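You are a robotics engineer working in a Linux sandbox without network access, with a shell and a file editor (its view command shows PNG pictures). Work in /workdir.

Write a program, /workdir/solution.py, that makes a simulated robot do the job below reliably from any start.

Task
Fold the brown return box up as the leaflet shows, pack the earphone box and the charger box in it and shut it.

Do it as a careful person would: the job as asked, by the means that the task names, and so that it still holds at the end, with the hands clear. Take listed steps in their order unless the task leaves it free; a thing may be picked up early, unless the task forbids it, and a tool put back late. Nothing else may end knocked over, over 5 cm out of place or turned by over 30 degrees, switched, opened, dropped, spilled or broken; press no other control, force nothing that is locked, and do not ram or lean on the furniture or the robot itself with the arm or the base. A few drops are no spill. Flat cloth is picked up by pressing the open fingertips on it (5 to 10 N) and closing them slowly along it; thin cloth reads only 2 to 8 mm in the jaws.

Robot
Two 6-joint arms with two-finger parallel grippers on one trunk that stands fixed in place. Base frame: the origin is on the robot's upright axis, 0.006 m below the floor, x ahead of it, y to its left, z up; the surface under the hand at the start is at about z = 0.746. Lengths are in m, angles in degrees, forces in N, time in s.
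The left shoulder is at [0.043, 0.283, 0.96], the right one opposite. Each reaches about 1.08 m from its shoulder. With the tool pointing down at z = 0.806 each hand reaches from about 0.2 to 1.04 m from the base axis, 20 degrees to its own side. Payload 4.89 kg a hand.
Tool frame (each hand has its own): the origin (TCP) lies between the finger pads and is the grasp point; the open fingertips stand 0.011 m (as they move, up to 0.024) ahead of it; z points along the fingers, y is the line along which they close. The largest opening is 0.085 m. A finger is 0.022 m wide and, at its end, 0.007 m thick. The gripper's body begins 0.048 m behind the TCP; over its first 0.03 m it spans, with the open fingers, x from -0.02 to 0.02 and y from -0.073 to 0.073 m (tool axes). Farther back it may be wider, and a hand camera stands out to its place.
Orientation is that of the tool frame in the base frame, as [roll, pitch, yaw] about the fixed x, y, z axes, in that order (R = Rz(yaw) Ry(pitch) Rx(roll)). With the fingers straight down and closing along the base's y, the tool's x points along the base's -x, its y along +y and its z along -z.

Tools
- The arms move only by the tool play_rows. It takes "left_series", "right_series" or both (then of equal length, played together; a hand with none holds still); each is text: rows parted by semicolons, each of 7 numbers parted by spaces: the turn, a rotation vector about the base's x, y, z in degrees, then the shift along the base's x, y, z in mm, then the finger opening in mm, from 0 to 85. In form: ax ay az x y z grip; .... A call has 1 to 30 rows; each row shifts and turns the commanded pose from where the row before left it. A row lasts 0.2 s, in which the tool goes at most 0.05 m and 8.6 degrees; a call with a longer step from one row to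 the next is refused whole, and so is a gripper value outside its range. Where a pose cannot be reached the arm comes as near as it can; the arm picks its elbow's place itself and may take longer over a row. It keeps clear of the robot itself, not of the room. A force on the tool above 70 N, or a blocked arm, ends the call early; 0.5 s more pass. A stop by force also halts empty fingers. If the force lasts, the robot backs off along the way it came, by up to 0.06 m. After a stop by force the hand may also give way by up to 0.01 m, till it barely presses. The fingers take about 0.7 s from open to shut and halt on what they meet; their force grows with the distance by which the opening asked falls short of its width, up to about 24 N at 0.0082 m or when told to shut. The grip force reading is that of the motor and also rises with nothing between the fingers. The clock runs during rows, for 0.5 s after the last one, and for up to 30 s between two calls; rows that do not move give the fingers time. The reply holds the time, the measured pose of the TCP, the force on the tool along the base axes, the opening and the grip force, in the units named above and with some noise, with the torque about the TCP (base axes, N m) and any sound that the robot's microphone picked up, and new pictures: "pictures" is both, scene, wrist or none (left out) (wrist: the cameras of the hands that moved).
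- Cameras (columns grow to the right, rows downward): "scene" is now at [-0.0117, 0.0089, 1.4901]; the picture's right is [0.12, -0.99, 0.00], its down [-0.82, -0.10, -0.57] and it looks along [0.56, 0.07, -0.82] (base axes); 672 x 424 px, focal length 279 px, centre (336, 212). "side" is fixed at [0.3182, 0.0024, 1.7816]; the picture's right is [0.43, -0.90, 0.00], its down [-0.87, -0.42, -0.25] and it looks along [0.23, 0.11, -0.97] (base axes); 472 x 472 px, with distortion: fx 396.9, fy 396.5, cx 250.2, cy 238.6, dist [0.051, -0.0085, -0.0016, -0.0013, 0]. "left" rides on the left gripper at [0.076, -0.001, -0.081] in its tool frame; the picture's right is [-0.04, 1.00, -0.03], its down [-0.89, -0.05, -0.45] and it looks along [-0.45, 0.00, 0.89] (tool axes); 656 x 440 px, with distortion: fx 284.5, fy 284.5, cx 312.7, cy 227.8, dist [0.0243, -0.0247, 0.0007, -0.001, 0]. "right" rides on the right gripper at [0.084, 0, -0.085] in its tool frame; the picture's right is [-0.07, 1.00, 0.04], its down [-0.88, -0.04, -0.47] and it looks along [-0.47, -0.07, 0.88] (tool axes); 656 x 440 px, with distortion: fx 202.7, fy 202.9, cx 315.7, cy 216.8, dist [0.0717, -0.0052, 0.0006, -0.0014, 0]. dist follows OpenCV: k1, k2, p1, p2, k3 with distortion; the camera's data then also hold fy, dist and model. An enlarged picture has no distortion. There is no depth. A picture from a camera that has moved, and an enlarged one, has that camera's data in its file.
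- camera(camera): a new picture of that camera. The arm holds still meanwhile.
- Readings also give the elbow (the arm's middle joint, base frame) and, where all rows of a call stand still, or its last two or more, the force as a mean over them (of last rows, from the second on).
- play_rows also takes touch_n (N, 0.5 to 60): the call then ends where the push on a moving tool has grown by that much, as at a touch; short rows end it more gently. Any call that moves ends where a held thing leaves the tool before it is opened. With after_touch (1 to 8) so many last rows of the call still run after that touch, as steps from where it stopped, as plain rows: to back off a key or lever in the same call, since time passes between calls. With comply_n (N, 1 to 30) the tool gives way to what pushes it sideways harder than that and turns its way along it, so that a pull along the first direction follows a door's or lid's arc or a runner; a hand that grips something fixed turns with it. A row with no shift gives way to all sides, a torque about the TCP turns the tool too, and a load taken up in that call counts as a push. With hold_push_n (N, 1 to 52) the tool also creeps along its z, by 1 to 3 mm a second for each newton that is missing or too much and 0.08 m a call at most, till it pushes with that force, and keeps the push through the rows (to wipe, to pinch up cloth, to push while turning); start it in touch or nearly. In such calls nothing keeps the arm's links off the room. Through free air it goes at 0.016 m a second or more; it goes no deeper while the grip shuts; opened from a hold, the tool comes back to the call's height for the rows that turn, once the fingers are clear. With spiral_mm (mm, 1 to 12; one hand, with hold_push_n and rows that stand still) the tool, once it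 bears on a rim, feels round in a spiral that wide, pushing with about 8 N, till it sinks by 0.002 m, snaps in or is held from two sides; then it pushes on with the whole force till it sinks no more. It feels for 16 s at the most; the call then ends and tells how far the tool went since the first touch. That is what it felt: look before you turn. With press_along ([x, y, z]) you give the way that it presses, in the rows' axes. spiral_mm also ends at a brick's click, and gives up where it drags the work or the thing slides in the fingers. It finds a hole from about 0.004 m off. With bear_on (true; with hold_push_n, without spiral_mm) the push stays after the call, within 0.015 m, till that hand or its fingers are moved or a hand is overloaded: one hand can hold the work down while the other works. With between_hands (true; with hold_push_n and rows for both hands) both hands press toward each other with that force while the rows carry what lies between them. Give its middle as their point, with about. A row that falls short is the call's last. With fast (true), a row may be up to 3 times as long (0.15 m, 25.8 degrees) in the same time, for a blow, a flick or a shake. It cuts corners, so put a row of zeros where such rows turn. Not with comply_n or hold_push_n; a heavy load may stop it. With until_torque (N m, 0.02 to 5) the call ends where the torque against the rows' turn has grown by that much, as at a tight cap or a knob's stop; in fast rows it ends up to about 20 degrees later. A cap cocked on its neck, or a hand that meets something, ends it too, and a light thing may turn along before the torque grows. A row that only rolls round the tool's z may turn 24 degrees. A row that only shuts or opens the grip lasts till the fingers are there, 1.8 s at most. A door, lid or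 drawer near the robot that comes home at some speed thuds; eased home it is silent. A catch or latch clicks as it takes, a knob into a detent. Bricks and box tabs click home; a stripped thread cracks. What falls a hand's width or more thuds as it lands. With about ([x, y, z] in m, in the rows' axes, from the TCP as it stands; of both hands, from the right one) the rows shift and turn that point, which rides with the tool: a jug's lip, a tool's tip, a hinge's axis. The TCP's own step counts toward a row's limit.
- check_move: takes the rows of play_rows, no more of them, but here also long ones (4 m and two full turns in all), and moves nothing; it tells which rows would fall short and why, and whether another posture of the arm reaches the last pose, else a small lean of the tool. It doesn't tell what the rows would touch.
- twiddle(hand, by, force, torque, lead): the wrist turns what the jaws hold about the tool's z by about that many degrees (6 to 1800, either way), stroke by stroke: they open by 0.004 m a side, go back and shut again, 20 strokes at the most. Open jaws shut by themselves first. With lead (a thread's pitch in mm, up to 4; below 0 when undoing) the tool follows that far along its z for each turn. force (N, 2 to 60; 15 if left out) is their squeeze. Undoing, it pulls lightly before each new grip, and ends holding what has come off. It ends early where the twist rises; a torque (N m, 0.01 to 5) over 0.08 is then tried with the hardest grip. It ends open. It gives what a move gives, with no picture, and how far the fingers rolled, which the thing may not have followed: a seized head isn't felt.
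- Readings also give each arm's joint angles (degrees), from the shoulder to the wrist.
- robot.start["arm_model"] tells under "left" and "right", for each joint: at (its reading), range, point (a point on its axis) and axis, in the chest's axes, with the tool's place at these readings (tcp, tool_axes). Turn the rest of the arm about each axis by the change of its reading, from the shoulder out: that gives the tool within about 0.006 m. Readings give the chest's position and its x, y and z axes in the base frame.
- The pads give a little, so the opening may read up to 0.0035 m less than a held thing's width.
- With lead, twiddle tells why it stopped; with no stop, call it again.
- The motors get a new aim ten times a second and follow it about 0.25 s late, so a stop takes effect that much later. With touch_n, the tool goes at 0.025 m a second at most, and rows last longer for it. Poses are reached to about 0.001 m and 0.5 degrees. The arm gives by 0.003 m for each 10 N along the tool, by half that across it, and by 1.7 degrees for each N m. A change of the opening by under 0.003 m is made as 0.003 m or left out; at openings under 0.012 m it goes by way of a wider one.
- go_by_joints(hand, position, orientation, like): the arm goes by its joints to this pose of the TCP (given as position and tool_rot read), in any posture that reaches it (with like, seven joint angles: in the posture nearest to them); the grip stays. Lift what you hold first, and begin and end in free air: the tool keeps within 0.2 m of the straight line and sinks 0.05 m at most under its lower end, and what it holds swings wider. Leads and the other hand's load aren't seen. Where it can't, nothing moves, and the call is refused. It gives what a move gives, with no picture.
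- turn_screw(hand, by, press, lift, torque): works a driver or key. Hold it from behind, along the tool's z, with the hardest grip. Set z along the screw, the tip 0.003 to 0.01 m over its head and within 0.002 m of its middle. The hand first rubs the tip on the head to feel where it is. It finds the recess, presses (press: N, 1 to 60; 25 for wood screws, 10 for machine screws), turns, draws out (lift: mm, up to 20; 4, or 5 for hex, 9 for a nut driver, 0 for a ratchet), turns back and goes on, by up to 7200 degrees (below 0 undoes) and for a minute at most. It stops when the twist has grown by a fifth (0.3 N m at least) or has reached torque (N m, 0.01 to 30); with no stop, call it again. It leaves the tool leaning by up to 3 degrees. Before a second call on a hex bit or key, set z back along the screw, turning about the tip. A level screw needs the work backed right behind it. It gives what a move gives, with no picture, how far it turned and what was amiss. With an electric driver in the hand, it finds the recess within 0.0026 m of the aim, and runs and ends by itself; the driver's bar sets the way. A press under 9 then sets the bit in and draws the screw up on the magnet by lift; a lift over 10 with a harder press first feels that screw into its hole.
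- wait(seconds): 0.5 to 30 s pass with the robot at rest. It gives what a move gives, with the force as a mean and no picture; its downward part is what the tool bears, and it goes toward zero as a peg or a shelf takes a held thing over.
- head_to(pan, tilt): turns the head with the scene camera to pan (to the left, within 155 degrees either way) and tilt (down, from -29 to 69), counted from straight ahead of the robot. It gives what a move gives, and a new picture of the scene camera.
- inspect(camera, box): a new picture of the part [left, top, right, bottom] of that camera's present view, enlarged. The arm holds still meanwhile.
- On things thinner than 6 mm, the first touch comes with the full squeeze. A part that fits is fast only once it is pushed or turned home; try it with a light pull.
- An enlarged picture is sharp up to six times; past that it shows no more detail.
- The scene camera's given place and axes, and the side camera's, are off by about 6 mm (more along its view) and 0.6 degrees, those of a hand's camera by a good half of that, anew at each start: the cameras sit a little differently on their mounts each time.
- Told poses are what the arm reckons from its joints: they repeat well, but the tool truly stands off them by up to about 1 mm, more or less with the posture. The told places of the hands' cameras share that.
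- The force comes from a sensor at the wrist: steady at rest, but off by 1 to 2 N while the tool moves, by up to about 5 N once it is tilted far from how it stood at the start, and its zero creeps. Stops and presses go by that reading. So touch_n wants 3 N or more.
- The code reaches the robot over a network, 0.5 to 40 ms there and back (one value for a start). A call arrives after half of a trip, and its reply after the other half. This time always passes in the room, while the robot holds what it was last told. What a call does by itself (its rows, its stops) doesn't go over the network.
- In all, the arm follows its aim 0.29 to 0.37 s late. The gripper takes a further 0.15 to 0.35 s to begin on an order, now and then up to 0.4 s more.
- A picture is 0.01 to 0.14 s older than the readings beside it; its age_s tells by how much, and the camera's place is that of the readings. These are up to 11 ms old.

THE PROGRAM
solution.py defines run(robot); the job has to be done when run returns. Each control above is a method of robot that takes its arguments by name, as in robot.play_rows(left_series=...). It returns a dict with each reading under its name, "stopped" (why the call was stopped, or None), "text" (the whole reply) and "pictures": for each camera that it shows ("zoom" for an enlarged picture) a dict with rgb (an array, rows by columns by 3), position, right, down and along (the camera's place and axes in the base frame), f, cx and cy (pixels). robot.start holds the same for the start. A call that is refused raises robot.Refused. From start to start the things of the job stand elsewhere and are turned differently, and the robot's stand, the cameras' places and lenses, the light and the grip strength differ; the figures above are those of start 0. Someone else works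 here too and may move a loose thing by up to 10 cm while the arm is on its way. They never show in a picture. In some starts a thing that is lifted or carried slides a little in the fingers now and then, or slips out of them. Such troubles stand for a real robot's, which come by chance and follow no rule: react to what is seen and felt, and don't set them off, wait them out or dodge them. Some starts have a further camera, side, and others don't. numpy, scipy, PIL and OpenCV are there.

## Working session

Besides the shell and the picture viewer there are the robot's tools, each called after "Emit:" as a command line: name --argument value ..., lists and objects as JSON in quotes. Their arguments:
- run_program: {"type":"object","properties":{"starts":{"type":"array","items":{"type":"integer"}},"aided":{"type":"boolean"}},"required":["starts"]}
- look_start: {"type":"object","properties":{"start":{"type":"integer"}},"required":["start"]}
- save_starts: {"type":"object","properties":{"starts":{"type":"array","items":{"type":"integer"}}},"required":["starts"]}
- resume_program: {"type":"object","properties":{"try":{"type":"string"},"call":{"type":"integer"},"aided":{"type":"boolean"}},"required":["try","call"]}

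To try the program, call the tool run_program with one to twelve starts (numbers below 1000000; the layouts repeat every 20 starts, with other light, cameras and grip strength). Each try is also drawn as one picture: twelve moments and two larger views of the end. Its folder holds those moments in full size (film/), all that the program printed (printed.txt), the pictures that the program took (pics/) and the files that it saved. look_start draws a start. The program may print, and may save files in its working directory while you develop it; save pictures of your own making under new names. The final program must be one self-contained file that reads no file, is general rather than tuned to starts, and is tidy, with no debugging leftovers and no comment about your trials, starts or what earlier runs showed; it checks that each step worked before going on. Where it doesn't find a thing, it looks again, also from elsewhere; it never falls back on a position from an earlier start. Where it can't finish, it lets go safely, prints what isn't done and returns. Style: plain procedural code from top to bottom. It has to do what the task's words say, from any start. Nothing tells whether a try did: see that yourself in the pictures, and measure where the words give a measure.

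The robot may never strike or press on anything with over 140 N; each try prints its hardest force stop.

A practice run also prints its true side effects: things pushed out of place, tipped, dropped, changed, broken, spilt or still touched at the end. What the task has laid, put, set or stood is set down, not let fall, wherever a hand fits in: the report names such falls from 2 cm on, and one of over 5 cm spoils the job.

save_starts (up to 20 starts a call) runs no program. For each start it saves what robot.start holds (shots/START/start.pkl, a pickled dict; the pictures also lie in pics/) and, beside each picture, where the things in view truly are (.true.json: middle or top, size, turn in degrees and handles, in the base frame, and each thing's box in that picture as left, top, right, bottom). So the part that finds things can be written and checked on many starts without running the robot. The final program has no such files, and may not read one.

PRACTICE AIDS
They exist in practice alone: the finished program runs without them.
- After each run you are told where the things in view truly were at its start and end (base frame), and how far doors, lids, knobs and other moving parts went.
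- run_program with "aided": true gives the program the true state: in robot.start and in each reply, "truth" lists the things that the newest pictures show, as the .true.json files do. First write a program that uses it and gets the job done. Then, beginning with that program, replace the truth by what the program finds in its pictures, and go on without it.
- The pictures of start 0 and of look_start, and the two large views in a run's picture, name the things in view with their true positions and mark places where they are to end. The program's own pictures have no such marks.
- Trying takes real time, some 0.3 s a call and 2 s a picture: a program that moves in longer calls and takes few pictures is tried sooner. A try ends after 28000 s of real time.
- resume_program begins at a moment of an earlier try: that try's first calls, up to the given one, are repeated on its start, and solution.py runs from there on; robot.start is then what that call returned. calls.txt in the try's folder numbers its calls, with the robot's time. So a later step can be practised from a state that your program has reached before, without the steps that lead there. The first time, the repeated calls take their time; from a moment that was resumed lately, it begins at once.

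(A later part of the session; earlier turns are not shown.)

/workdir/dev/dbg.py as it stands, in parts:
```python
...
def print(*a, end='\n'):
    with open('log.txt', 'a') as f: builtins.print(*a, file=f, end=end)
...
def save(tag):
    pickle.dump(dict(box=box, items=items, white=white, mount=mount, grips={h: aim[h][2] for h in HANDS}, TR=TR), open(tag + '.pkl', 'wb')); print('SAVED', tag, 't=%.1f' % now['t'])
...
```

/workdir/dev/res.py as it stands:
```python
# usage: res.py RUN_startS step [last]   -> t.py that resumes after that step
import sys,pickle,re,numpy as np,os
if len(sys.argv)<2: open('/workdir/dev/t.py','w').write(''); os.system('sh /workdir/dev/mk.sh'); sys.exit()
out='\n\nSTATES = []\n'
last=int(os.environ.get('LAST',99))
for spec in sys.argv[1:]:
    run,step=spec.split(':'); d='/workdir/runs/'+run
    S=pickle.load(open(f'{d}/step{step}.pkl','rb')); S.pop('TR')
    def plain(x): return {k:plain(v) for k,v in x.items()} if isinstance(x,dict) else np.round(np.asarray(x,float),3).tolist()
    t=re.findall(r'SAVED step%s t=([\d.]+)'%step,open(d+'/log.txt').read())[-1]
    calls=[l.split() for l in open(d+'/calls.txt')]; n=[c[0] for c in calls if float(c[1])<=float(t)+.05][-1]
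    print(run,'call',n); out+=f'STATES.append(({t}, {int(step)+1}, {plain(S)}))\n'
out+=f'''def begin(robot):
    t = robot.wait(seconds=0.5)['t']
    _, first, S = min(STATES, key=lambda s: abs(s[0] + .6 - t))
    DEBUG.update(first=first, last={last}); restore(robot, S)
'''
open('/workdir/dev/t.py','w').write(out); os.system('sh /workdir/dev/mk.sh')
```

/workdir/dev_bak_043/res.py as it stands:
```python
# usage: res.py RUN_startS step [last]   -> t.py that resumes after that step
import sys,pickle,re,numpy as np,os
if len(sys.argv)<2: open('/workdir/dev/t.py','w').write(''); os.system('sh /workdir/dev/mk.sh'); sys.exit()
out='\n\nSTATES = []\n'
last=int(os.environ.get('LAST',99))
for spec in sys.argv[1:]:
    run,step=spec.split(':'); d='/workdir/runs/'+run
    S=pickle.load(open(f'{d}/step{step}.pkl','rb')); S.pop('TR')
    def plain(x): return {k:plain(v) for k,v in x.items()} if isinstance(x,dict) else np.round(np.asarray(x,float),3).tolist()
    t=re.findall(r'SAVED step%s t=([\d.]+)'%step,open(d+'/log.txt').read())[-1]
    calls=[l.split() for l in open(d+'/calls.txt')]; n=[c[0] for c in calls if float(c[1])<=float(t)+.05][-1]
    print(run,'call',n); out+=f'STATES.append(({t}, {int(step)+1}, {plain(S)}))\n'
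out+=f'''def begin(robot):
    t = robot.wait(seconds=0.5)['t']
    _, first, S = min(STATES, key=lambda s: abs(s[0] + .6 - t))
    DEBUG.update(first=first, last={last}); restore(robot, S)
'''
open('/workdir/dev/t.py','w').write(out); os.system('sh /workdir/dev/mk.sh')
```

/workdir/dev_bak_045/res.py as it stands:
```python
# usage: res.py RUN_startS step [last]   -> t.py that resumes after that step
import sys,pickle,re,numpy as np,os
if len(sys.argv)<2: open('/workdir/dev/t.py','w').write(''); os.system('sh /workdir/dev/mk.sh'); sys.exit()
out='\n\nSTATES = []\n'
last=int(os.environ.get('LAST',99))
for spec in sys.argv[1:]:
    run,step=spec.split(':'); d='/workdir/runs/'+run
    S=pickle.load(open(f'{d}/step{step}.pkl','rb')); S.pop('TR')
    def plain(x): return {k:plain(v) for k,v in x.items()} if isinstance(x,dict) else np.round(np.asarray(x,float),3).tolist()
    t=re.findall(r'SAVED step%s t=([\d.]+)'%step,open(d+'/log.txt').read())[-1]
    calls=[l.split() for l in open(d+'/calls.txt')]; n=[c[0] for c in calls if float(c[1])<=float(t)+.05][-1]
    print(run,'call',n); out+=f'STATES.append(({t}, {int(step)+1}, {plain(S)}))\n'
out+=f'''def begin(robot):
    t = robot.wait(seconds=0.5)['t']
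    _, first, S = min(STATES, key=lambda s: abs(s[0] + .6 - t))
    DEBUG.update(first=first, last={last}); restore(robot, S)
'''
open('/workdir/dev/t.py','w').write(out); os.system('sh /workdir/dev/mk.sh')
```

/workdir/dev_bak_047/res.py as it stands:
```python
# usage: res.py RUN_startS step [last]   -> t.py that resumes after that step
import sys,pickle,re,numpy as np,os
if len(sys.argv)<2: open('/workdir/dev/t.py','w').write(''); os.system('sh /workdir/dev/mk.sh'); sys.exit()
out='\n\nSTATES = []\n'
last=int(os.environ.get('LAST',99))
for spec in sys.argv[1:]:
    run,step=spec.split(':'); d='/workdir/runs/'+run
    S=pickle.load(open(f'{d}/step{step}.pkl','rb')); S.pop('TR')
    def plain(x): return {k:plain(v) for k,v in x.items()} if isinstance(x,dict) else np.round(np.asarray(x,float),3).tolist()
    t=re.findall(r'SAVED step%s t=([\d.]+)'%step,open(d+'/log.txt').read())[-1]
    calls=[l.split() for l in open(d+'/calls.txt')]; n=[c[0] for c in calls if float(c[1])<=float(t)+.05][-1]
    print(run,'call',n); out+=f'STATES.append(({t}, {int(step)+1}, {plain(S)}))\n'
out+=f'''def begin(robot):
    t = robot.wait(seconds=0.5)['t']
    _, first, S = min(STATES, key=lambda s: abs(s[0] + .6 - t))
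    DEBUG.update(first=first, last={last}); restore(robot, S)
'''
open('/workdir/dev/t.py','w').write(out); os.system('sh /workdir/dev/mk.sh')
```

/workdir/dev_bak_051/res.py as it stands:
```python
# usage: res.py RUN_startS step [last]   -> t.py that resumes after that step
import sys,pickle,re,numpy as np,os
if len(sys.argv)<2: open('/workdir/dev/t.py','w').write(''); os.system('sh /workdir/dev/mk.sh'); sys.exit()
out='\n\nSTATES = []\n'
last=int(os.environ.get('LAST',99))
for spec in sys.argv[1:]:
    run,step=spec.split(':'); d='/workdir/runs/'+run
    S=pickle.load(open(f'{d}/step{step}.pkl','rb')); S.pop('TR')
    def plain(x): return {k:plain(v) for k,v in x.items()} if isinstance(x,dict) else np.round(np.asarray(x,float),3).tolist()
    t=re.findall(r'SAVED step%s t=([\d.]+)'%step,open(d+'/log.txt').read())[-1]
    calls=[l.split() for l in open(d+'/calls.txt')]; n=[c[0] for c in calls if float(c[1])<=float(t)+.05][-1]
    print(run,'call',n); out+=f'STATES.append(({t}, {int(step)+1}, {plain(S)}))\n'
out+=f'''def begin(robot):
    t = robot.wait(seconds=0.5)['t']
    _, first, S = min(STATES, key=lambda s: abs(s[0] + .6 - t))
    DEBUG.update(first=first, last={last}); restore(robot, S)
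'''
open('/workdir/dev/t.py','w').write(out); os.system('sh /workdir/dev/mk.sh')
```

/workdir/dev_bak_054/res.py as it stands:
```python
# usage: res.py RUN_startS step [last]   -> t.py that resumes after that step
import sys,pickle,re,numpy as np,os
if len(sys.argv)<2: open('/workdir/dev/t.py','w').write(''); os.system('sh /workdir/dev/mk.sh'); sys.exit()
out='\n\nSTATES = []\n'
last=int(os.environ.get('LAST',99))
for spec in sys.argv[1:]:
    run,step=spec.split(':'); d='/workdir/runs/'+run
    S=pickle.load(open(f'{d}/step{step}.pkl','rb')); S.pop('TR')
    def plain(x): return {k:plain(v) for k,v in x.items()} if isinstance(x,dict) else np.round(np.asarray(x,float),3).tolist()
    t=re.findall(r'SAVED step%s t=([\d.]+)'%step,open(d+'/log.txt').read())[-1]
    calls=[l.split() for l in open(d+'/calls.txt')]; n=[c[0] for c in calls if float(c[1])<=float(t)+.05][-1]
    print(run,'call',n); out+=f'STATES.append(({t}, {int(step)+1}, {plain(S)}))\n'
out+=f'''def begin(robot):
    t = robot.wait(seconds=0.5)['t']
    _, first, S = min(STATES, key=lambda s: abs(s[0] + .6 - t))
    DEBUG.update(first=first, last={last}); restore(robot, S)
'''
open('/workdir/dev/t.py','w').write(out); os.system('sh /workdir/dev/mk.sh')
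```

```bash
cd /workdir && grep -n -A60 "SAVED step6" runs/057_start6849/log.txt | grep -v "^.*fit\|room" | cut -c1-170 | head -40; grep -n TROUBLE runs/057_*/log.txt; echo; for r in 054 057; do awk '{ if ($4!="inspect") {printf "%s:%s%s ", $1, $2, ($4=="play_rows"?"":substr($4,1,1)); ins=0} else if (!ins) {printf "| "; ins=1} }' runs/${r}_start9379/calls.txt | fold -w 4000 > tmp/c$r.txt; done; grep SAVED runs/057_start9379/log.txt | tr '\n' ' '; python3 - <<'EOF'
for r in ('054','057'):
    segs=open(f'/workdir/tmp/c{r}.txt').read().replace('\n','').split('|')
    print(r,[(s.split()[0],len(s.split())) for s in segs if s.split()])
EOF
```

```text
102:SAVED step6 t=709.5
103-  loc 25 0.88/1.00 mv [-0.1 -0.1] 0.0 => T  | est bw=11 ls=90 rs=90 fw=89 iw=90 lw=101 rw=103 f=68
104-  find earphone box 25 0.77 support 1.00 => err x=347.9 y=296.4 z=737.3 yaw=-92.5 width=51.1 proportion=1.1 height=18.0 inside=0.0 placed=0.0
105-  find charger box 25 0.93 support 1.00 => err x=461.3 y=-282.4 z=737.3 yaw=42.8 width=48.1 proportion=1.7 height=18.0 inside=0.0 placed=0.0
106-  loc 25 0.88/1.00 mv [0.  0.1] 0.0 => T  | est bw=11 ls=90 rs=90 fw=89 iw=90 lw=101 rw=102 f=68
107-  find earphone box 25 0.77 support 1.00 => err x=347.9 y=296.5 z=737.3 yaw=-92.5 width=51.1 proportion=1.1 height=18.0 inside=0.0 placed=0.0
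108-  find charger box 25 0.94 support 1.00 => err x=461.3 y=-282.5 z=737.3 yaw=42.8 width=48.1 proportion=1.7 height=18.0 inside=0.0 placed=0.0
110-  find earphone box 25 0.48   find earphone box 120 0.48   find earphone box 520 0.78 support 1.00 => err x=347.9 y=296.4 z=737.3 yaw=-92.5 width=51.2 proportion=1.1 
111-grip 56.6: 7.2 N t=735 | l [-149.7  329.2    6.5] err [-0.3  0.2  0.5] F [ 0.5 -0.3 -0.7] w 58.3
112-down t=746 | l [ 4.5 42.5  8.2] err [0. 0. 0.] F [ 0.5 -0.4  0. ] w 58.3
113-  loc 25 0.85/1.00 mv [ 0.1 -0.1] -0.0 => T  | est bw=11 ls=90 rs=90 fw=88 iw=90 lw=101 rw=102 f=68
114-  find earphone box 25 0.67 support 1.00 => err x=460.8 y=-8.3 z=739.9 yaw=-98.1 width=51.4 proportion=1.1 height=18.0 inside=0.0 placed=1.0
115-  find charger box 25 0.93 support 1.00 => err x=461.4 y=-282.4 z=737.3 yaw=42.8 width=48.1 proportion=1.7 height=18.0 inside=0.0 placed=0.0
116-  loc 25 0.85/1.00 mv [-0.1  0. ] 0.0 => T  | est bw=10 ls=90 rs=90 fw=89 iw=90 lw=101 rw=102 f=67
117-  find charger box 25 0.93 support 1.00 => err x=461.3 y=-282.5 z=737.3 yaw=42.8 width=48.1 proportion=1.7 height=18.0 inside=0.0 placed=0.0
119-  find charger box 25 0.89 support 0.97 => err x=461.4 y=-282.6 z=737.3 yaw=42.8 width=48.2 proportion=1.7 height=18.0 inside=0.0 placed=0.0
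120-grip 46.2: 4.8 N t=769 | r [  43.2 -228.1    5.5] err [-0.2  0.5 -0.5] F [-0.6 -0.4 -0.2] w 48.0
121-down t=779 | r [  4.  -27.5   7.4] err [0. 0. 0.] F [ 0.1  0.5 -0.4] w 48.0
122-  loc 25 0.81/1.00 mv [ 0.1 -0. ] -0.0 => T  | est bw=10 ls=90 rs=90 fw=89 iw=90 lw=101 rw=102 f=67
123-  find earphone box 25 0.67 support 1.00 => err x=460.9 y=-8.2 z=739.9 yaw=-98.1 width=51.4 proportion=1.1 height=18.0 inside=1.0 placed=1.0
124-  find charger box 25 0.91 support 1.00 => err x=450.1 y=-77.5 z=739.9 yaw=81.7 width=48.2 proportion=1.7 height=18.0 inside=0.0 placed=1.0
125-SAVED step7 t=784.8
126-  loc 25 0.81/1.00 mv [-0.1  0. ] 0.0 => T  | est bw=10 ls=90 rs=90 fw=89 iw=90 lw=101 rw=103 f=67
128-lifted t=794 | l [163.1  84.1  98.2] err [-0.9  0.2  0.9] F [ 0.5  0.1 -2.6] w 2.8
129-  loc 25 0.82/0.88 mv [-1.6  1.4] 0.1 => T  | est bw=32 ls=90 rs=90 fw=89 iw=90 lw=101 rw=103 f=67
130-lid t=820 | l [-64.   29.5  56.7] err [ 0.5 -0.5 -2.1] F [-0.2  3.  20.1] w 0.0 | r [ -4.7 -65.3 118.1] err [-0.3  0.1  0.5] F [ 0.4 -1.7  0.1] w 0.0
131-flap t=833 | l [-57.8  20.5  83.5] err [-0.7  0.7  1.1] F [-4.4  0.6 -0.8] w 0.0 | r [86.5 20.2 32.6] err [1.6 0.3 0. ] F [ 3.4 -1.  -1. ] w 0.0
132-in t=837 | l [-63.   20.6  56.9] err [-0.6  0.7 -4.6] F [-5.3  1.4 14.8] w 0.0 | r [86.1 20.2 32.6] err [1.2 0.2 0. ] F [ 2.6 -1.1 -0.8] w 0.0
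133-over t=842 | l [-62.6  20.6  56.9] err [-0.3  0.6 -4.6] F [-3.   1.7 14.9] w 0.0 | r [-25.3 -65.1  79. ] err [-0.5  0.3  0.4] F [ 0.1 -0.7  0.9] w 0.0
134-down t=848 | r [-26.  -65.   59.4] err [-0.3  0.4  0.3] F [-0.2 -0.7  0.4] w 0.0
135-  loc 25 0.97/1.00 0.97/1.00 0.96/0.97 0.82/0.62 0.71/0.65 0.65/0.52 0.56/0.54 mv [-9.  -0.1] 0.2 => T  | est bw=87 l=90 ls=90 rs=90 fw=89 iw=90 lw=101 rw=103 f=88
136-  shape {'back wall': 88, 'lid': 91, 'flap': 88} [    0  -533 -2701]
137-  side => T  | est bw=87 l=91 ls=90 rs=90 fw=89 iw=90 lw=101 rw=103 f=88
138-SAVED step8 t=869.0

SAVED step0 t=56.2 SAVED step1 t=205.5 SAVED step2 t=339.8 SAVED step3 t=411.0 SAVED step4 t=472.0 SAVED step5 t=557.0 SAVED step6 t=740.1 SAVED step7 t=813.7 SAVED step8 t=899.4 054 [('1:2.5', 3), ('5:10.7', 4), ('10:26.4', 15), ('37:64.3', 3), ('41:74.0', 16), ('62:128.4', 4), ('70:142.3', 4), ('75:153.6', 3), ('79:162.7', 15), ('95:212.0', 3), ('99:224.9', 9), ('109:266.8', 2), ('112:274.1', 6), ('119:293.7', 9), ('129:333.6', 2), ('132:341.1', 3), ('139:350.1', 3), ('143:361.0', 22), ('170:419.9', 4), ('178:432.4', 3), ('182:444.2', 14), ('201:484.4', 3), ('205:496.4', 17), ('227:540.9', 3), ('231:551.8', 6), ('238:575.3', 5), ('248:597.8', 3), ('252:608.1', 16), ('269:659.8', 3), ('273:670.0', 15), ('289:720.2', 3), ('293:731.0', 14), ('315:782.4', 1), ('319:785.9', 1), ('322:789.5', 9), ('337:821.9', 1), ('339:823.5', 9), ('353:856.1', 4), ('358:870.2', 20), ('379:930.3', 3)]
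057 [('1:2.7', 3), ('5:10.8', 4), ('10:26.4', 15), ('37:64.1', 3), ('41:73.8', 15), ('61:126.8', 4), ('69:140.5', 4), ('74:151.8', 3), ('78:161.0', 15), ('94:210.3', 3), ('98:223.3', 9), ('108:266.2', 2), ('111:273.5', 6), ('118:292.8', 9), ('128:332.4', 2), ('131:339.8', 3), ('138:348.8', 3), ('142:359.4', 22), ('169:418.1', 3), ('173:430.0', 21), ('199:481.8', 4), ('207:495.6', 4), ('212:507.1', 3), ('216:517.7', 6), ('223:540.4', 5), ('233:562.8', 3), ('237:573.2', 15), ('253:624.5', 3), ('257:634.6', 14), ('272:684.3', 3), ('276:695.0', 14), ('298:742.7c', 2), ('303:750.1', 1), ('306:750.5c', 10), ('322:783.0c', 2), ('325:786.4c', 10), ('340:820.6', 4), ('345:835.3', 20), ('366:895.7', 3)]
```

View /workdir/runs/054_start9379/film.png

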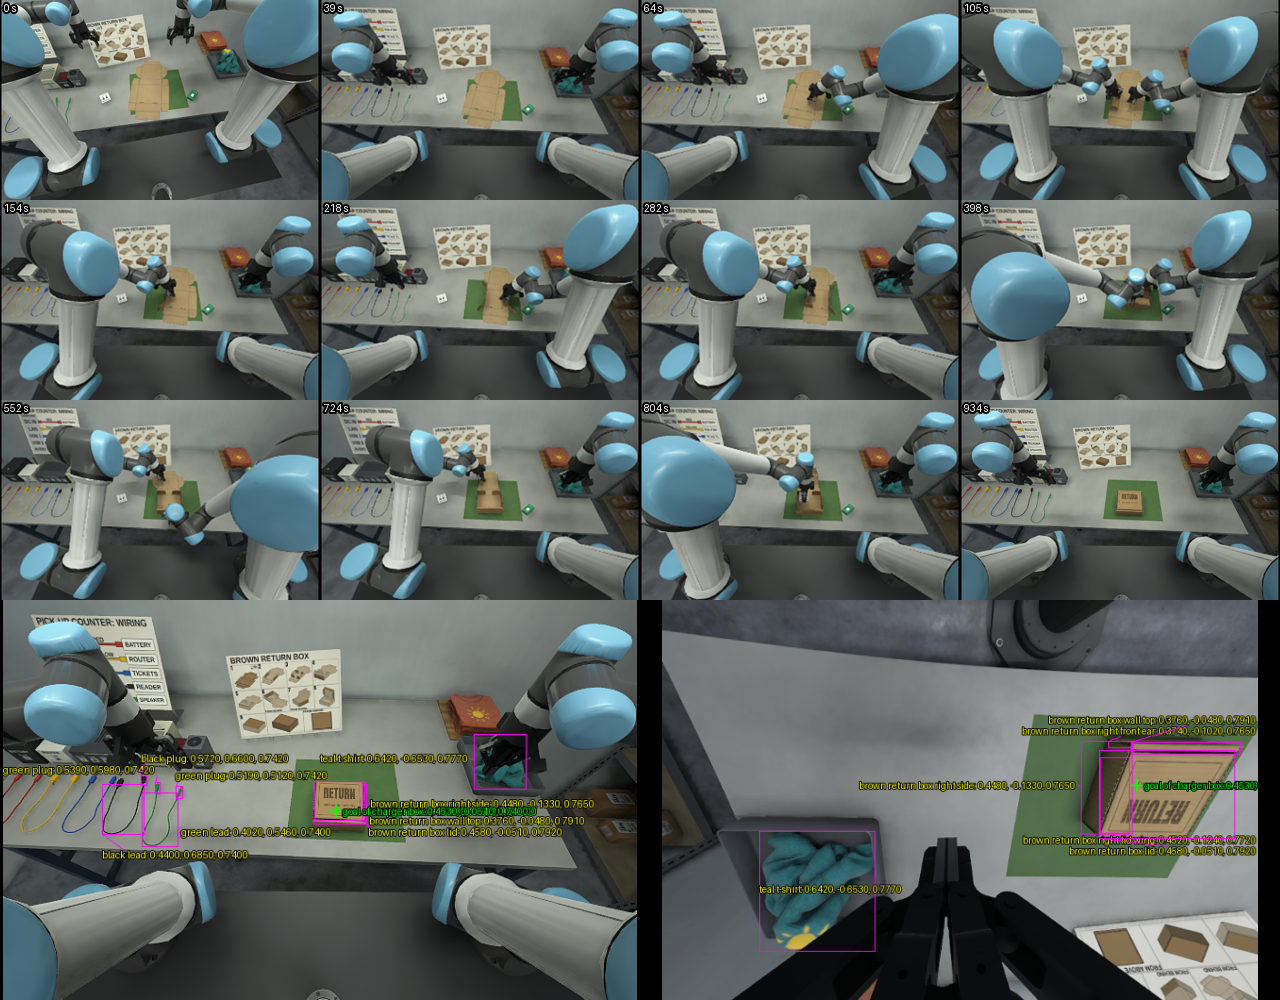

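```bash
cd /workdir && sed -n 178,200p runs/054_start9379/calls.txt | tr '\n' ';'; echo; sed -n 169,196p runs/057_start9379/calls.txt | tr '\n' ';'; echo; grep -A22 "SAVED step3" runs/057_start9379/log.txt | cut -c1-200 | grep -v "find\|room"; python3 dev/res.py 057_start6849:6
```

```text
178 432.4 s play_rows;179 436.1 s play_rows;180 438.5 s play_rows;181 438.5 s inspect;182 444.2 s play_rows;183 448.9 s play_rows;184 450.9 s play_rows;185 453.3 s play_rows;186 455.4 s play_rows;187 457.4 s play_rows;188 459.4 s play_rows;189 461.3 s play_rows;190 463.3 s play_rows;191 464.8 s play_rows;192 467.0 s play_rows;193 468.4 s play_rows;194 472.8 s play_rows;195 476.8 s play_rows;196 476.8 s inspect;197 479.0 s inspect;198 479.3 s inspect;199 479.5 s inspect;200 479.6 s inspect;
169 418.1 s play_rows;170 421.7 s play_rows;171 424.1 s play_rows;172 424.1 s inspect;173 430.0 s play_rows;174 434.6 s play_rows;175 436.7 s play_rows;176 439.1 s play_rows;177 442.0 s play_rows;178 443.5 s play_rows;179 444.4 s play_rows;180 446.4 s play_rows;181 447.7 s play_rows;182 448.5 s play_rows;183 450.5 s play_rows;184 452.0 s play_rows;185 454.2 s play_rows;186 455.2 s play_rows;187 456.8 s play_rows;188 458.6 s play_rows;189 459.9 s play_rows;190 461.7 s play_rows;191 463.6 s play_rows;192 467.9 s play_rows;193 472.0 s play_rows;194 472.0 s inspect;195 474.4 s inspect;196 474.7 s inspect;
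SAVED step3 t=411.0
  loc 25 0.98/1.00 mv [-0.1  0.2] -0.1 => T  | est ls=89 rs=89 fw=51 iw=59
  loc 25 0.83/0.90 mv [-0. -0.] 0.0 => T  | est ls=89 rs=89 fw=51 iw=56
upright t=435 | l [-50.3  30.   75.5] err [-0.7  0.   0.4] F [-0.9 -3.6  0.7] w 85.1 | r [57.1 18.   6.7] err [ 2.   0.1 -0.6] F [-2.   1.  28.8] w 0.0
   STOPPED t=444 stopped in row 6 (left hand): the held thing left the tool; the commanded pose is now the measured one
   STOPPED t=448 stopped in row 5 (left hand): the held thing left the tool; the commanded pose is now the measured one
rolled t=450 | l [-72.   30.1  14.6] err [1.7 0.1 0.6] F [ 7.7 -0.   1.3] w 14.4 | r [57.3 17.9  6.7] err [ 2.2  0.  -0.6] F [-3.   0.4 31.4] w 0.0
   TEXT t=459 heard: click, click
  lock 28 14  loc 25 0.98/1.00 0.97/0.98 0.96/0.98 0.94/0.63 0.93/0.62 0.91/0.67 0.88/0.65 0.86/0.66 mv [-0.1  0.4] 0.3 => T  | est ls=89 rs=89 fw=87 iw=90
SAVED step4 t=472.0
  loc 25 0.98/0.99 mv [-0.2  0. ] -0.0 => T  | est ls=90 rs=89 fw=86 iw=90
slid t=484 | l [-4.5 82.7 25.2] err [0.5 0.8 0.2] F [ 0.7 -0.7  0. ] w 2.7
  loc 25 0.98/0.99 mv [-0.6  1.1] -0.1 => T  | est ls=90 rs=89 fw=85 iw=90
slid t=497 | l [-5.  82.5 25. ] err [ 0.1  0.5 -0. ] F [ 0.4 -0.8 -0.5] w 2.7
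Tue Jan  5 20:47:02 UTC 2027
057_start6849 call 280
```

Emit:
resume_program --try "054_start6849" --call 295

```text
start 6849: the program ran to its end; ended at 911 s after 100 calls; force stops 0; side effects: none; picture: runs/058_start6849/film.png
truly, at the start (base frame, m): brown return box middle [0.483, -0.076, 0.739], turned -116.0 degrees; earphone box middle [0.348, 0.297, 0.747], turned -93.0 degrees; brown return box inside top [0.485, -0.076, 0.74], turned -116.0 degrees; charger box middle [0.462, -0.283, 0.746], turned 43.0 degrees; leaflet middle [0.799, 0.22, 0.87], turned -71.0 degrees; brown return box right lid wing middle [0.611, -0.255, 0.739], turned to 0.0 degrees (shut 90.0, open 0.0); teal t-shirt middle [0.61, -0.598, 0.777], its own corners (two of the hem, then the upper outer ends) [[0.597, -0.564, 0.743], [0.584, -0.588, 0.743], [0.63, -0.671, 0.742], [0.54, -0.501, 0.742]], the middle of its top edge [0.637, -0.543, 0.744], 19% lying open; brown return box right back ear middle [0.52, -0.223, 0.739], turned to 0.0 degrees (shut 90.0, open 0.0); returns basket middle [0.605, -0.593, 0.758], turned -88.0 degrees; brown return box lid flap middle [0.733, -0.196, 0.739], turned to 0.0 degrees (shut 90.0, open 0.0); brown return box lid middle [0.654, -0.158, 0.739], turned to -0.0 degrees (shut 90.0, open 0.0); brown return box left side middle [0.534, 0.03, 0.739], turned to -0.0 degrees (shut 90.0, open 0.0); brown return box left front ear middle [0.446, 0.072, 0.739], turned to -0.0 degrees (shut 90.0, open 0.0); brown return box right side middle [0.433, -0.181, 0.739], turned to -0.0 degrees (shut 90.0, open 0.0); brown return box back wall middle [0.571, -0.118, 0.739], turned to -0.0 degrees (shut 90.0, open 0.0);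 brown return box left back ear middle [0.621, -0.012, 0.739], turned to 0.0 degrees (shut 90.0, open 0.0)
truly, at the end (base frame, m): brown return box middle [0.439, -0.045, 0.739], turned -99.0 degrees; earphone box middle [0.449, -0.003, 0.75], turned -99.0 degrees; brown return box inside top [0.441, -0.045, 0.74], turned -99.0 degrees; charger box middle [0.439, -0.071, 0.749], turned 81.0 degrees; green plug middle [0.442, 0.505, 0.742], turned -124.0 degrees; green lead middle [0.358, 0.619, 0.74]; brown return box right side middle [0.425, -0.134, 0.765], turned to 90.0 degrees (shut 90.0, open 0.0); brown return box right lid wing middle [0.43, -0.126, 0.772], turned to 102.3 degrees (shut 90.0, open 0.0); teal t-shirt middle [0.61, -0.598, 0.777], its own corners (two of the hem, then the upper outer ends) [[0.597, -0.564, 0.743], [0.584, -0.588, 0.743], [0.63, -0.671, 0.742], [0.54, -0.501, 0.742]], the middle of its top edge [0.637, -0.543, 0.744], 19% lying open; green plug middle [0.505, 0.635, 0.742], turned -119.0 degrees; returns basket middle [0.605, -0.593, 0.758], turned -88.0 degrees; brown return box right back ear middle [0.496, -0.116, 0.765], turned to 89.5 degrees (shut 90.0, open 0.0); brown return box lid middle [0.446, -0.046, 0.791], turned to 92.5 degrees (shut 90.0, open 0.0); black plug middle [0.41, 0.726, 0.742], turned -144.0 degrees; black plug middle [0.493, 0.713, 0.742], turned -82.0 degrees; black lead middle [0.339, 0.721, 0.74]
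truly, parts that move: brown return box right lid wing turns from 90 (shut) to 0 (open) degrees: 0 at the start, 0 to 103.1 on the way, 102.3 at the end; brown return box right back ear turns from 90 (shut) to 0 (open) degrees: 0 at the start, 0 to 90 on the way, 89.5 at the end; brown return box lid flap turns from 90 (shut) to 0 (open) degrees: 0 at the start, 0 to 100.1 on the way, 87.2 at the end; brown return box lid turns from 90 (shut) to 0 (open) degrees: -0 at the start, -0.7 to 92.5 on the way, 92.5 at the end; brown return box left side turns from 90 (shut) to 0 (open) degrees: -0 at the start, -0 to 90 on the way, 90 at the end; brown return box left front ear turns from 90 (shut) to 0 (open) degrees: -0 at the start, -0 to -0 on the way, -0 at the end; brown return box right side turns from 90 (shut) to 0 (open) degrees: -0 at the start, -0 to 90 on the way, 90 at the end; brown return box back wall turns from 90 (shut) to 0 (open) degrees: -0 at the start, -0 to 90.5 on the way, 87.6 at the end
```

```bash
cd /workdir && cut -c1-150 runs/058_start6849/log.txt | grep -v "room\|loc " | head -24
```

```text
  find earphone box 25 0.16   find earphone box 120 0.74 support 1.00 => err x=284.6 y=324.1 z=737.3 yaw=-92.5 width=51.1 proportion=1.1 height=18.0 i
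  find charger box 25 0.94 support 1.00 => err x=461.3 y=-282.4 z=737.3 yaw=42.7 width=48.1 proportion=1.7 height=18.0 inside=0.0 placed=0.0
  find earphone box 25 0.74 support 1.00 => err x=284.6 y=324.1 z=737.3 yaw=-92.4 width=51.1 proportion=1.1 height=18.0 inside=0.0 placed=0.0
  find charger box 25 0.94 support 1.00 => err x=461.3 y=-282.5 z=737.3 yaw=42.8 width=48.1 proportion=1.7 height=18.0 inside=0.0 placed=0.0
  find earphone box 25 0.42   find earphone box 120 0.42   find earphone box 520 0.74 support 1.00 => err x=284.6 y=324.0 z=737.3 yaw=-92.4 width=51.1
grip 49.1: 4.7 N t=748 | l [-218.8  344.1    8.4] err [-0.2 -0.4  0.4] F [ 0.7 -0.5  0.8] w 51.2
down t=752 | l [-165.2  260.1    7.5] err [0. 0. 0.] F [ 0.9 -0.4  0.5] w 51.2
  find earphone box 25 0.4   find earphone box 120 0.4   find earphone box 520 0.76 support 1.00 => err x=325.3 y=233.1 z=737.3 yaw=-92.6 width=51.1 p
grip 56.6: 7.5 N t=778 | l [-164.7  260.4    5.5] err [ 0.7  0.1 -0.5] F [ 0.7 -0.4 -1. ] w 58.9
down t=788 | l [ 4.5 42.5  7.9] err [0. 0. 0.] F [ 0.6 -0.4 -0.7] w 58.9
  find earphone box 25 0.67 support 1.00 => err x=462.3 y=-6.5 z=739.9 yaw=-98.2 width=51.4 proportion=1.1 height=18.0 inside=0.0 placed=1.0
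  find charger box 25 0.94 support 1.00 => err x=461.3 y=-282.5 z=737.3 yaw=42.8 width=48.1 proportion=1.7 height=18.0 inside=0.0 placed=0.0
  find charger box 25 0.93 support 1.00 => err x=461.4 y=-282.4 z=737.3 yaw=42.8 width=48.2 proportion=1.7 height=18.0 inside=0.0 placed=0.0
  find charger box 25 0.89 support 0.97 => err x=461.4 y=-282.5 z=737.3 yaw=42.7 width=48.1 proportion=1.7 height=18.0 inside=0.0 placed=0.0
grip 46.1: 5.9 N t=812 | r [  43.4 -230.7    5.9] err [ 0.4 -0.1 -0.1] F [-0.2 -0.1 -1. ] w 48.0
down t=821 | r [  4.2 -26.8   8.9] err [0. 0. 0.] F [ 0.1 -0.9 -0.2] w 48.0
  find earphone box 25 0.67 support 1.00 => err x=462.3 y=-6.6 z=739.9 yaw=-98.3 width=51.4 proportion=1.1 height=18.0 inside=1.0 placed=1.0
  find charger box 25 0.91 support 1.00 => err x=452.2 y=-75.2 z=739.9 yaw=81.6 width=48.2 proportion=1.7 height=18.0 inside=0.0 placed=1.0
SAVED step7 t=826.9
lifted t=836 | l [163.4  84.6  97.4] err [-0.6  0.6  0.1] F [ 0.1 -0.2 -2.4] w 2.8
lid t=862 | l [-63.8  29.2  56.7] err [ 0.8 -0.3 -2.1] F [-0.1  1.8 19. ] w 0.0 | r [ -4.3 -65.5 117.8] err [ 0.  -0.1  0.2] F [ 1.5 -1.5 -0.7] w 0.0
flap t=876 | l [-58.8  20.8  83.5] err [-1.6  0.8  1.1] F [-4.6  0.4 -0.8] w 0.0 | r [85.5 19.6 32.4] err [ 0.5 -0.4 -0.2] F [ 3.7 -1.2 -1.3] w 0.0
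in t=880 | l [-63.7  20.9  57. ] err [-1.3  1.  -4.5] F [-5.1  1.6 12.5] w 0.0 | r [85.3 19.5 32.5] err [ 0.3 -0.4 -0.1] F [ 4.  -1.2 -1.6] w 0.0
over t=884 | l [-63.2  20.9  56.9] err [-0.8  0.9 -4.6] F [-2.6  1.8 14.1] w 0.0 | r [-24.3 -64.9  79.6] err [0.2 0.6 1.1] F [ 1.  -0.9  0.9] w 0.0
```

```bash
cd /workdir && cp -r dev dev_bak_058 && cat > solution.py <<'EOF'
from PIL import Image
def run(robot):
    f = open('log.txt','w')
    print(robot.start.get('text'), robot.start.get('stopped'), file=f)
    for cam in ('left','right'):
        r = robot.camera(camera=cam)
    robot.inspect(camera='scene', box=[280,150,440,280])
EOF
```

```text
(no output)
```

Emit:
resume_program --try "054_start9379" --call 191

```text
start 9379: the program ran to its end; ended at 465 s after 3 calls; force stops 0; side effects: return box is still touched; return box front is still touched; return box inner is still touched; picture: runs/059_start9379/film.png
truly, at the start (base frame, m): brown return box middle [0.48, -0.02, 0.739], turned -102.0 degrees; earphone box middle [0.492, 0.275, 0.747], turned 111.0 degrees; brown return box inside top [0.482, -0.021, 0.74], turned -102.0 degrees; charger box middle [0.413, -0.307, 0.746], turned -137.0 degrees; leaflet middle [0.912, 0.141, 0.87], turned -82.0 degrees; brown return box right lid wing middle [0.663, -0.158, 0.739], turned to 0.0 degrees (shut 90.0, open 0.0); brown return box right back ear middle [0.56, -0.148, 0.739], turned to 0.0 degrees (shut 90.0, open 0.0); brown return box lid middle [0.68, -0.063, 0.739], turned to 0.0 degrees (shut 90.0, open 0.0); brown return box back wall middle [0.583, -0.042, 0.739], turned to -0.0 degrees (shut 90.0, open 0.0); brown return box right side middle [0.458, -0.126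, 0.739], turned to -0.0 degrees (shut 90.0, open 0.0); brown return box lid flap middle [0.773, -0.082, 0.739], turned to 0.0 degrees (shut 90.0, open 0.0); brown return box left back ear middle [0.605, 0.064, 0.739], turned to 0.0 degrees (shut 90.0, open 0.0); brown return box left lid wing middle [0.704, 0.032, 0.739], turned to 0.0 degrees (shut 90.0, open 0.0); green plug middle [0.519, 0.512, 0.742], turned -92.0 degrees; brown return box left side middle [0.503, 0.086, 0.739], turned to -0.0 degrees (shut 90.0, open 0.0); brown return box right front ear middle [0.357, -0.105, 0.739], turned to -0.0 degrees (shut 90.0, open 0.0)
truly, at the end (base frame, m): brown return box middle [0.461, -0.05, 0.739], turned -90.0 degrees; earphone box middle [0.492, 0.275, 0.747], turned 111.0 degrees; brown return box inside top [0.463, -0.05, 0.74], turned -90.0 degrees; charger box middle [0.413, -0.307, 0.746], turned -137.0 degrees; brown return box left front ear middle [0.386, 0.004, 0.765], turned to 89.5 degrees (shut 90.0, open 0.0); brown return box inner wall middle [0.394, -0.05, 0.768], turned to 91.3 degrees (shut 90.0, open 0.0); brown return box wall top middle [0.385, -0.05, 0.792], turned to 77.7 degrees (shut 90.0, open 0.0); brown return box front wall middle [0.382, -0.05, 0.765], turned to 88.9 degrees (shut 90.0, open 0.0); brown return box left back ear middle [0.538, 0.002, 0.765], turned to 87.0 degrees (shut 90.0, open 0.0); brown return box back wall middle [0.566, -0.05, 0.739], turned to 0.0 degrees (shut 90.0, open 0.0); brown return box right back ear middle [0.538, -0.103, 0.765], turned to 86.6 degrees (shut 90.0, open 0.0); brown return box right front ear middle [0.386, -0.104, 0.765], turned to 89.5 degrees (shut 90.0, open 0.0); brown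 return box left side middle [0.461, 0.032, 0.765], turned to 90.0 degrees (shut 90.0, open 0.0); brown return box right side middle [0.461, -0.132, 0.765], turned to 90.2 degrees (shut 90.0, open 0.0); brown return box lid middle [0.666, -0.05, 0.739], turned to -0.0 degrees (shut 90.0, open 0.0); brown return box left lid wing middle [0.669, 0.047, 0.739], turned to 0.0 degrees (shut 90.0, open 0.0)
truly, parts that move: brown return box right lid wing turns from 90 (shut) to 0 (open) degrees: 0 at the start, 0 to 0 on the way, 0 at the end; brown return box right back ear turns from 90 (shut) to 0 (open) degrees: 0 at the start, -77 to 160.5 on the way, 86.6 at the end; brown return box lid turns from 90 (shut) to 0 (open) degrees: 0 at the start, 0 to 0.1 on the way, -0 at the end; brown return box back wall turns from 90 (shut) to 0 (open) degrees: -0 at the start, -0.1 to -0 on the way, 0 at the end; brown return box right side turns from 90 (shut) to 0 (open) degrees: -0 at the start, -0 to 160.5 on the way, 90.2 at the end; brown return box lid flap turns from 90 (shut) to 0 (open) degrees: 0 at the start, 0 to 0 on the way, 0 at the end; brown return box left back ear turns from 90 (shut) to 0 (open) degrees: 0 at the start, -75.3 to 160.9 on the way, 87 at the end; brown return box left lid wing turns from 90 (shut) to 0 (open) degrees: 0 at the start, 0 to 0 on the way, 0 at the end
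```

```bash
cd /workdir && cp final_054.py solution.py; d=$(ls -d runs/*_start9379 | tail -1); echo $d; cut -c1-300 $d/log.txt | grep -v "joint\|elbow\|chest"; ls $d/pics
```

```text
runs/059_start9379
t: 464.8
left_position: [0.3888, -0.0204, 0.7783]
left_tool_rot: [179.1, 0.0, 90.0]
left_force: [7.0, 0.9, 5.3]
left_mean force: [7.15, 0.79, 5.1]
left_torque: [0.06, -0.37, 0.02]
left_grip_width: 0.0167
left_grip_force: 20.7
right_position: [0.5165, -0.0433, 0.7655]
right_tool_rot: [-179.2, 26.3, -89.7]
right_force: [-2.3, 0.3, 30.7]
right_mean force: [-2.28, 0.29, 30.7]
right_still pressing with: 30
right_torque: [-0.05, -0.14, -0.09]
right_grip_width: 0.0
right_grip_force: 22.0
head pan, tilt: [0.1, 56.0] None
232_left.json
232_left.png
233_right.json
233_right.png
234_zoom.json
234_zoom.png
```

```bash
cd /workdir && cp runs/059_start9379/solution.py solution.py
```

```text
(no output)
```

Emit:
resume_program --try "054_start9379" --call 193

```text
start 9379: the program ran to its end; ended at 468 s after 3 calls; force stops 1, the hardest at 70 N; side effects: return box is still touched; picture: runs/060_start9379/film.png
truly, at the start (base frame, m): brown return box middle [0.48, -0.02, 0.739], turned -102.0 degrees; earphone box middle [0.492, 0.275, 0.747], turned 111.0 degrees; brown return box inside top [0.482, -0.021, 0.74], turned -102.0 degrees; charger box middle [0.413, -0.307, 0.746], turned -137.0 degrees; leaflet middle [0.912, 0.141, 0.87], turned -82.0 degrees; brown return box right lid wing middle [0.663, -0.158, 0.739], turned to 0.0 degrees (shut 90.0, open 0.0); brown return box right back ear middle [0.56, -0.148, 0.739], turned to 0.0 degrees (shut 90.0, open 0.0); brown return box lid middle [0.68, -0.063, 0.739], turned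 to 0.0 degrees (shut 90.0, open 0.0); brown return box back wall middle [0.583, -0.042, 0.739], turned to -0.0 degrees (shut 90.0, open 0.0); brown return box right side middle [0.458, -0.126, 0.739], turned to -0.0 degrees (shut 90.0, open 0.0); brown return box lid flap middle [0.773, -0.082, 0.739], turned to 0.0 degrees (shut 90.0, open 0.0); brown return box left back ear middle [0.605, 0.064, 0.739], turned to 0.0 degrees (shut 90.0, open 0.0); brown return box left lid wing middle [0.704, 0.032, 0.739], turned to 0.0 degrees (shut 90.0, open 0.0); green plug middle [0.519, 0.512, 0.742], turned -92.0 degrees; brown return box left side middle [0.503, 0.086, 0.739], turned to -0.0 degrees (shut 90.0, open 0.0); brown return box right front ear middle [0.357, -0.105, 0.739], turned to -0.0 degrees (shut 90.0, open 0.0)
truly, at the end (base frame, m): brown return box middle [0.459, -0.051, 0.739], turned -90.0 degrees; earphone box middle [0.492, 0.275, 0.747], turned 111.0 degrees; brown return box inside top [0.461, -0.051, 0.74], turned -90.0 degrees; charger box middle [0.413, -0.307, 0.746], turned -137.0 degrees; brown return box left front ear middle [0.384, 0.003, 0.765], turned to 89.6 degrees (shut 90.0, open 0.0); brown return box inner wall middle [0.388, -0.051, 0.767], turned to 98.9 degrees (shut 90.0, open 0.0); brown return box front wall middle [0.381, -0.051, 0.765], turned to 89.6 degrees (shut 90.0, open 0.0); brown return box wall top middle [0.384, -0.051, 0.792], turned to 80.3 degrees (shut 90.0, open 0.0); brown return box right front ear middle [0.384, -0.104, 0.765], turned to 89.6 degrees (shut 90.0, open 0.0); brown return box left side middle [0.459, 0.031, 0.765], turned to 90.0 degrees (shut 90.0, open 0.0); brown return box right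 side middle [0.459, -0.132, 0.765], turned to 90.2 degrees (shut 90.0, open 0.0); brown return box left back ear middle [0.536, 0.002, 0.765], turned to 86.7 degrees (shut 90.0, open 0.0); brown return box right back ear middle [0.536, -0.103, 0.765], turned to 86.3 degrees (shut 90.0, open 0.0); brown return box back wall middle [0.564, -0.051, 0.739], turned to 0.0 degrees (shut 90.0, open 0.0); brown return box lid middle [0.664, -0.05, 0.739], turned to -0.0 degrees (shut 90.0, open 0.0); brown return box left lid wing middle [0.667, 0.047, 0.739], turned to 0.0 degrees (shut 90.0, open 0.0)
truly, parts that move: brown return box right lid wing turns from 90 (shut) to 0 (open) degrees: 0 at the start, 0 to 0 on the way, 0 at the end; brown return box right back ear turns from 90 (shut) to 0 (open) degrees: 0 at the start, 0 to 86.6 on the way, 86.3 at the end; brown return box lid turns from 90 (shut) to 0 (open) degrees: 0 at the start, 0 to 0.1 on the way, -0 at the end; brown return box back wall turns from 90 (shut) to 0 (open) degrees: -0 at the start, -0.2 to -0 on the way, 0 at the end; brown return box right side turns from 90 (shut) to 0 (open) degrees: -0 at the start, -0 to 90.2 on the way, 90.2 at the end; brown return box lid flap turns from 90 (shut) to 0 (open) degrees: 0 at the start, 0 to 0 on the way, 0 at the end; brown return box left back ear turns from 90 (shut) to 0 (open) degrees: 0 at the start, 0 to 87 on the way, 86.7 at the end; brown return box left lid wing turns from 90 (shut) to 0 (open) degrees: 0 at the start, 0 to 0 on the way, 0 at the end
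```

```bash
cd /workdir && cp final_054.py solution.py; d=$(ls -d runs/*_start9379 | tail -1); echo $d; cut -c1-400 $d/log.txt | grep -v "joint\|elbow\|chest"; ls $d/pics; python3 -c "
from PIL import Image; import glob
fs=sorted(glob.glob('runs/059_start9379/pics/*.png'))+sorted(glob.glob('$d/pics/*.png'))
im=Image.new('RGB',(1500,680))
for i,f in enumerate(fs): im.paste(Image.open(f).resize((500,340)),(i%3*500,i//3*340))
im.save('tmp/fs.png')"
```

```text
runs/060_start9379
t: 468.4
left_position: [0.3859, -0.0197, 0.7638]
left_tool_rot: [-179.7, -0.3, 90.1]
left_force: [1.8, -0.1, 2.6]
left_torque: [0.01, 0.05, 0.01]
left_grip_width: 0.0296
left_grip_force: 2.9
right_position: [0.388, -0.1026, 0.8494]
right_tool_rot: [179.1, 25.6, -90.6]
right_force: [-0.9, 0.6, -0.4]
right_torque: [-0.03, -0.13, -0.06]
right_grip_width: 0.0
right_grip_force: 25.2
head pan, tilt: [0.1, 56.0]
stops so far: 1, the hardest at 70 N
stopped in row 5 (left hand): the force on the tool passed its limit at 70 N (the readings are from after the stop); the commanded pose is now the measured one stopped in row 5 (left hand): the force on the tool passed its limit at 70 N (the readings are from after the stop); the commanded pose is now the measured one
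235_left.json
235_left.png
236_right.json
236_right.png
237_zoom.json
237_zoom.png
```

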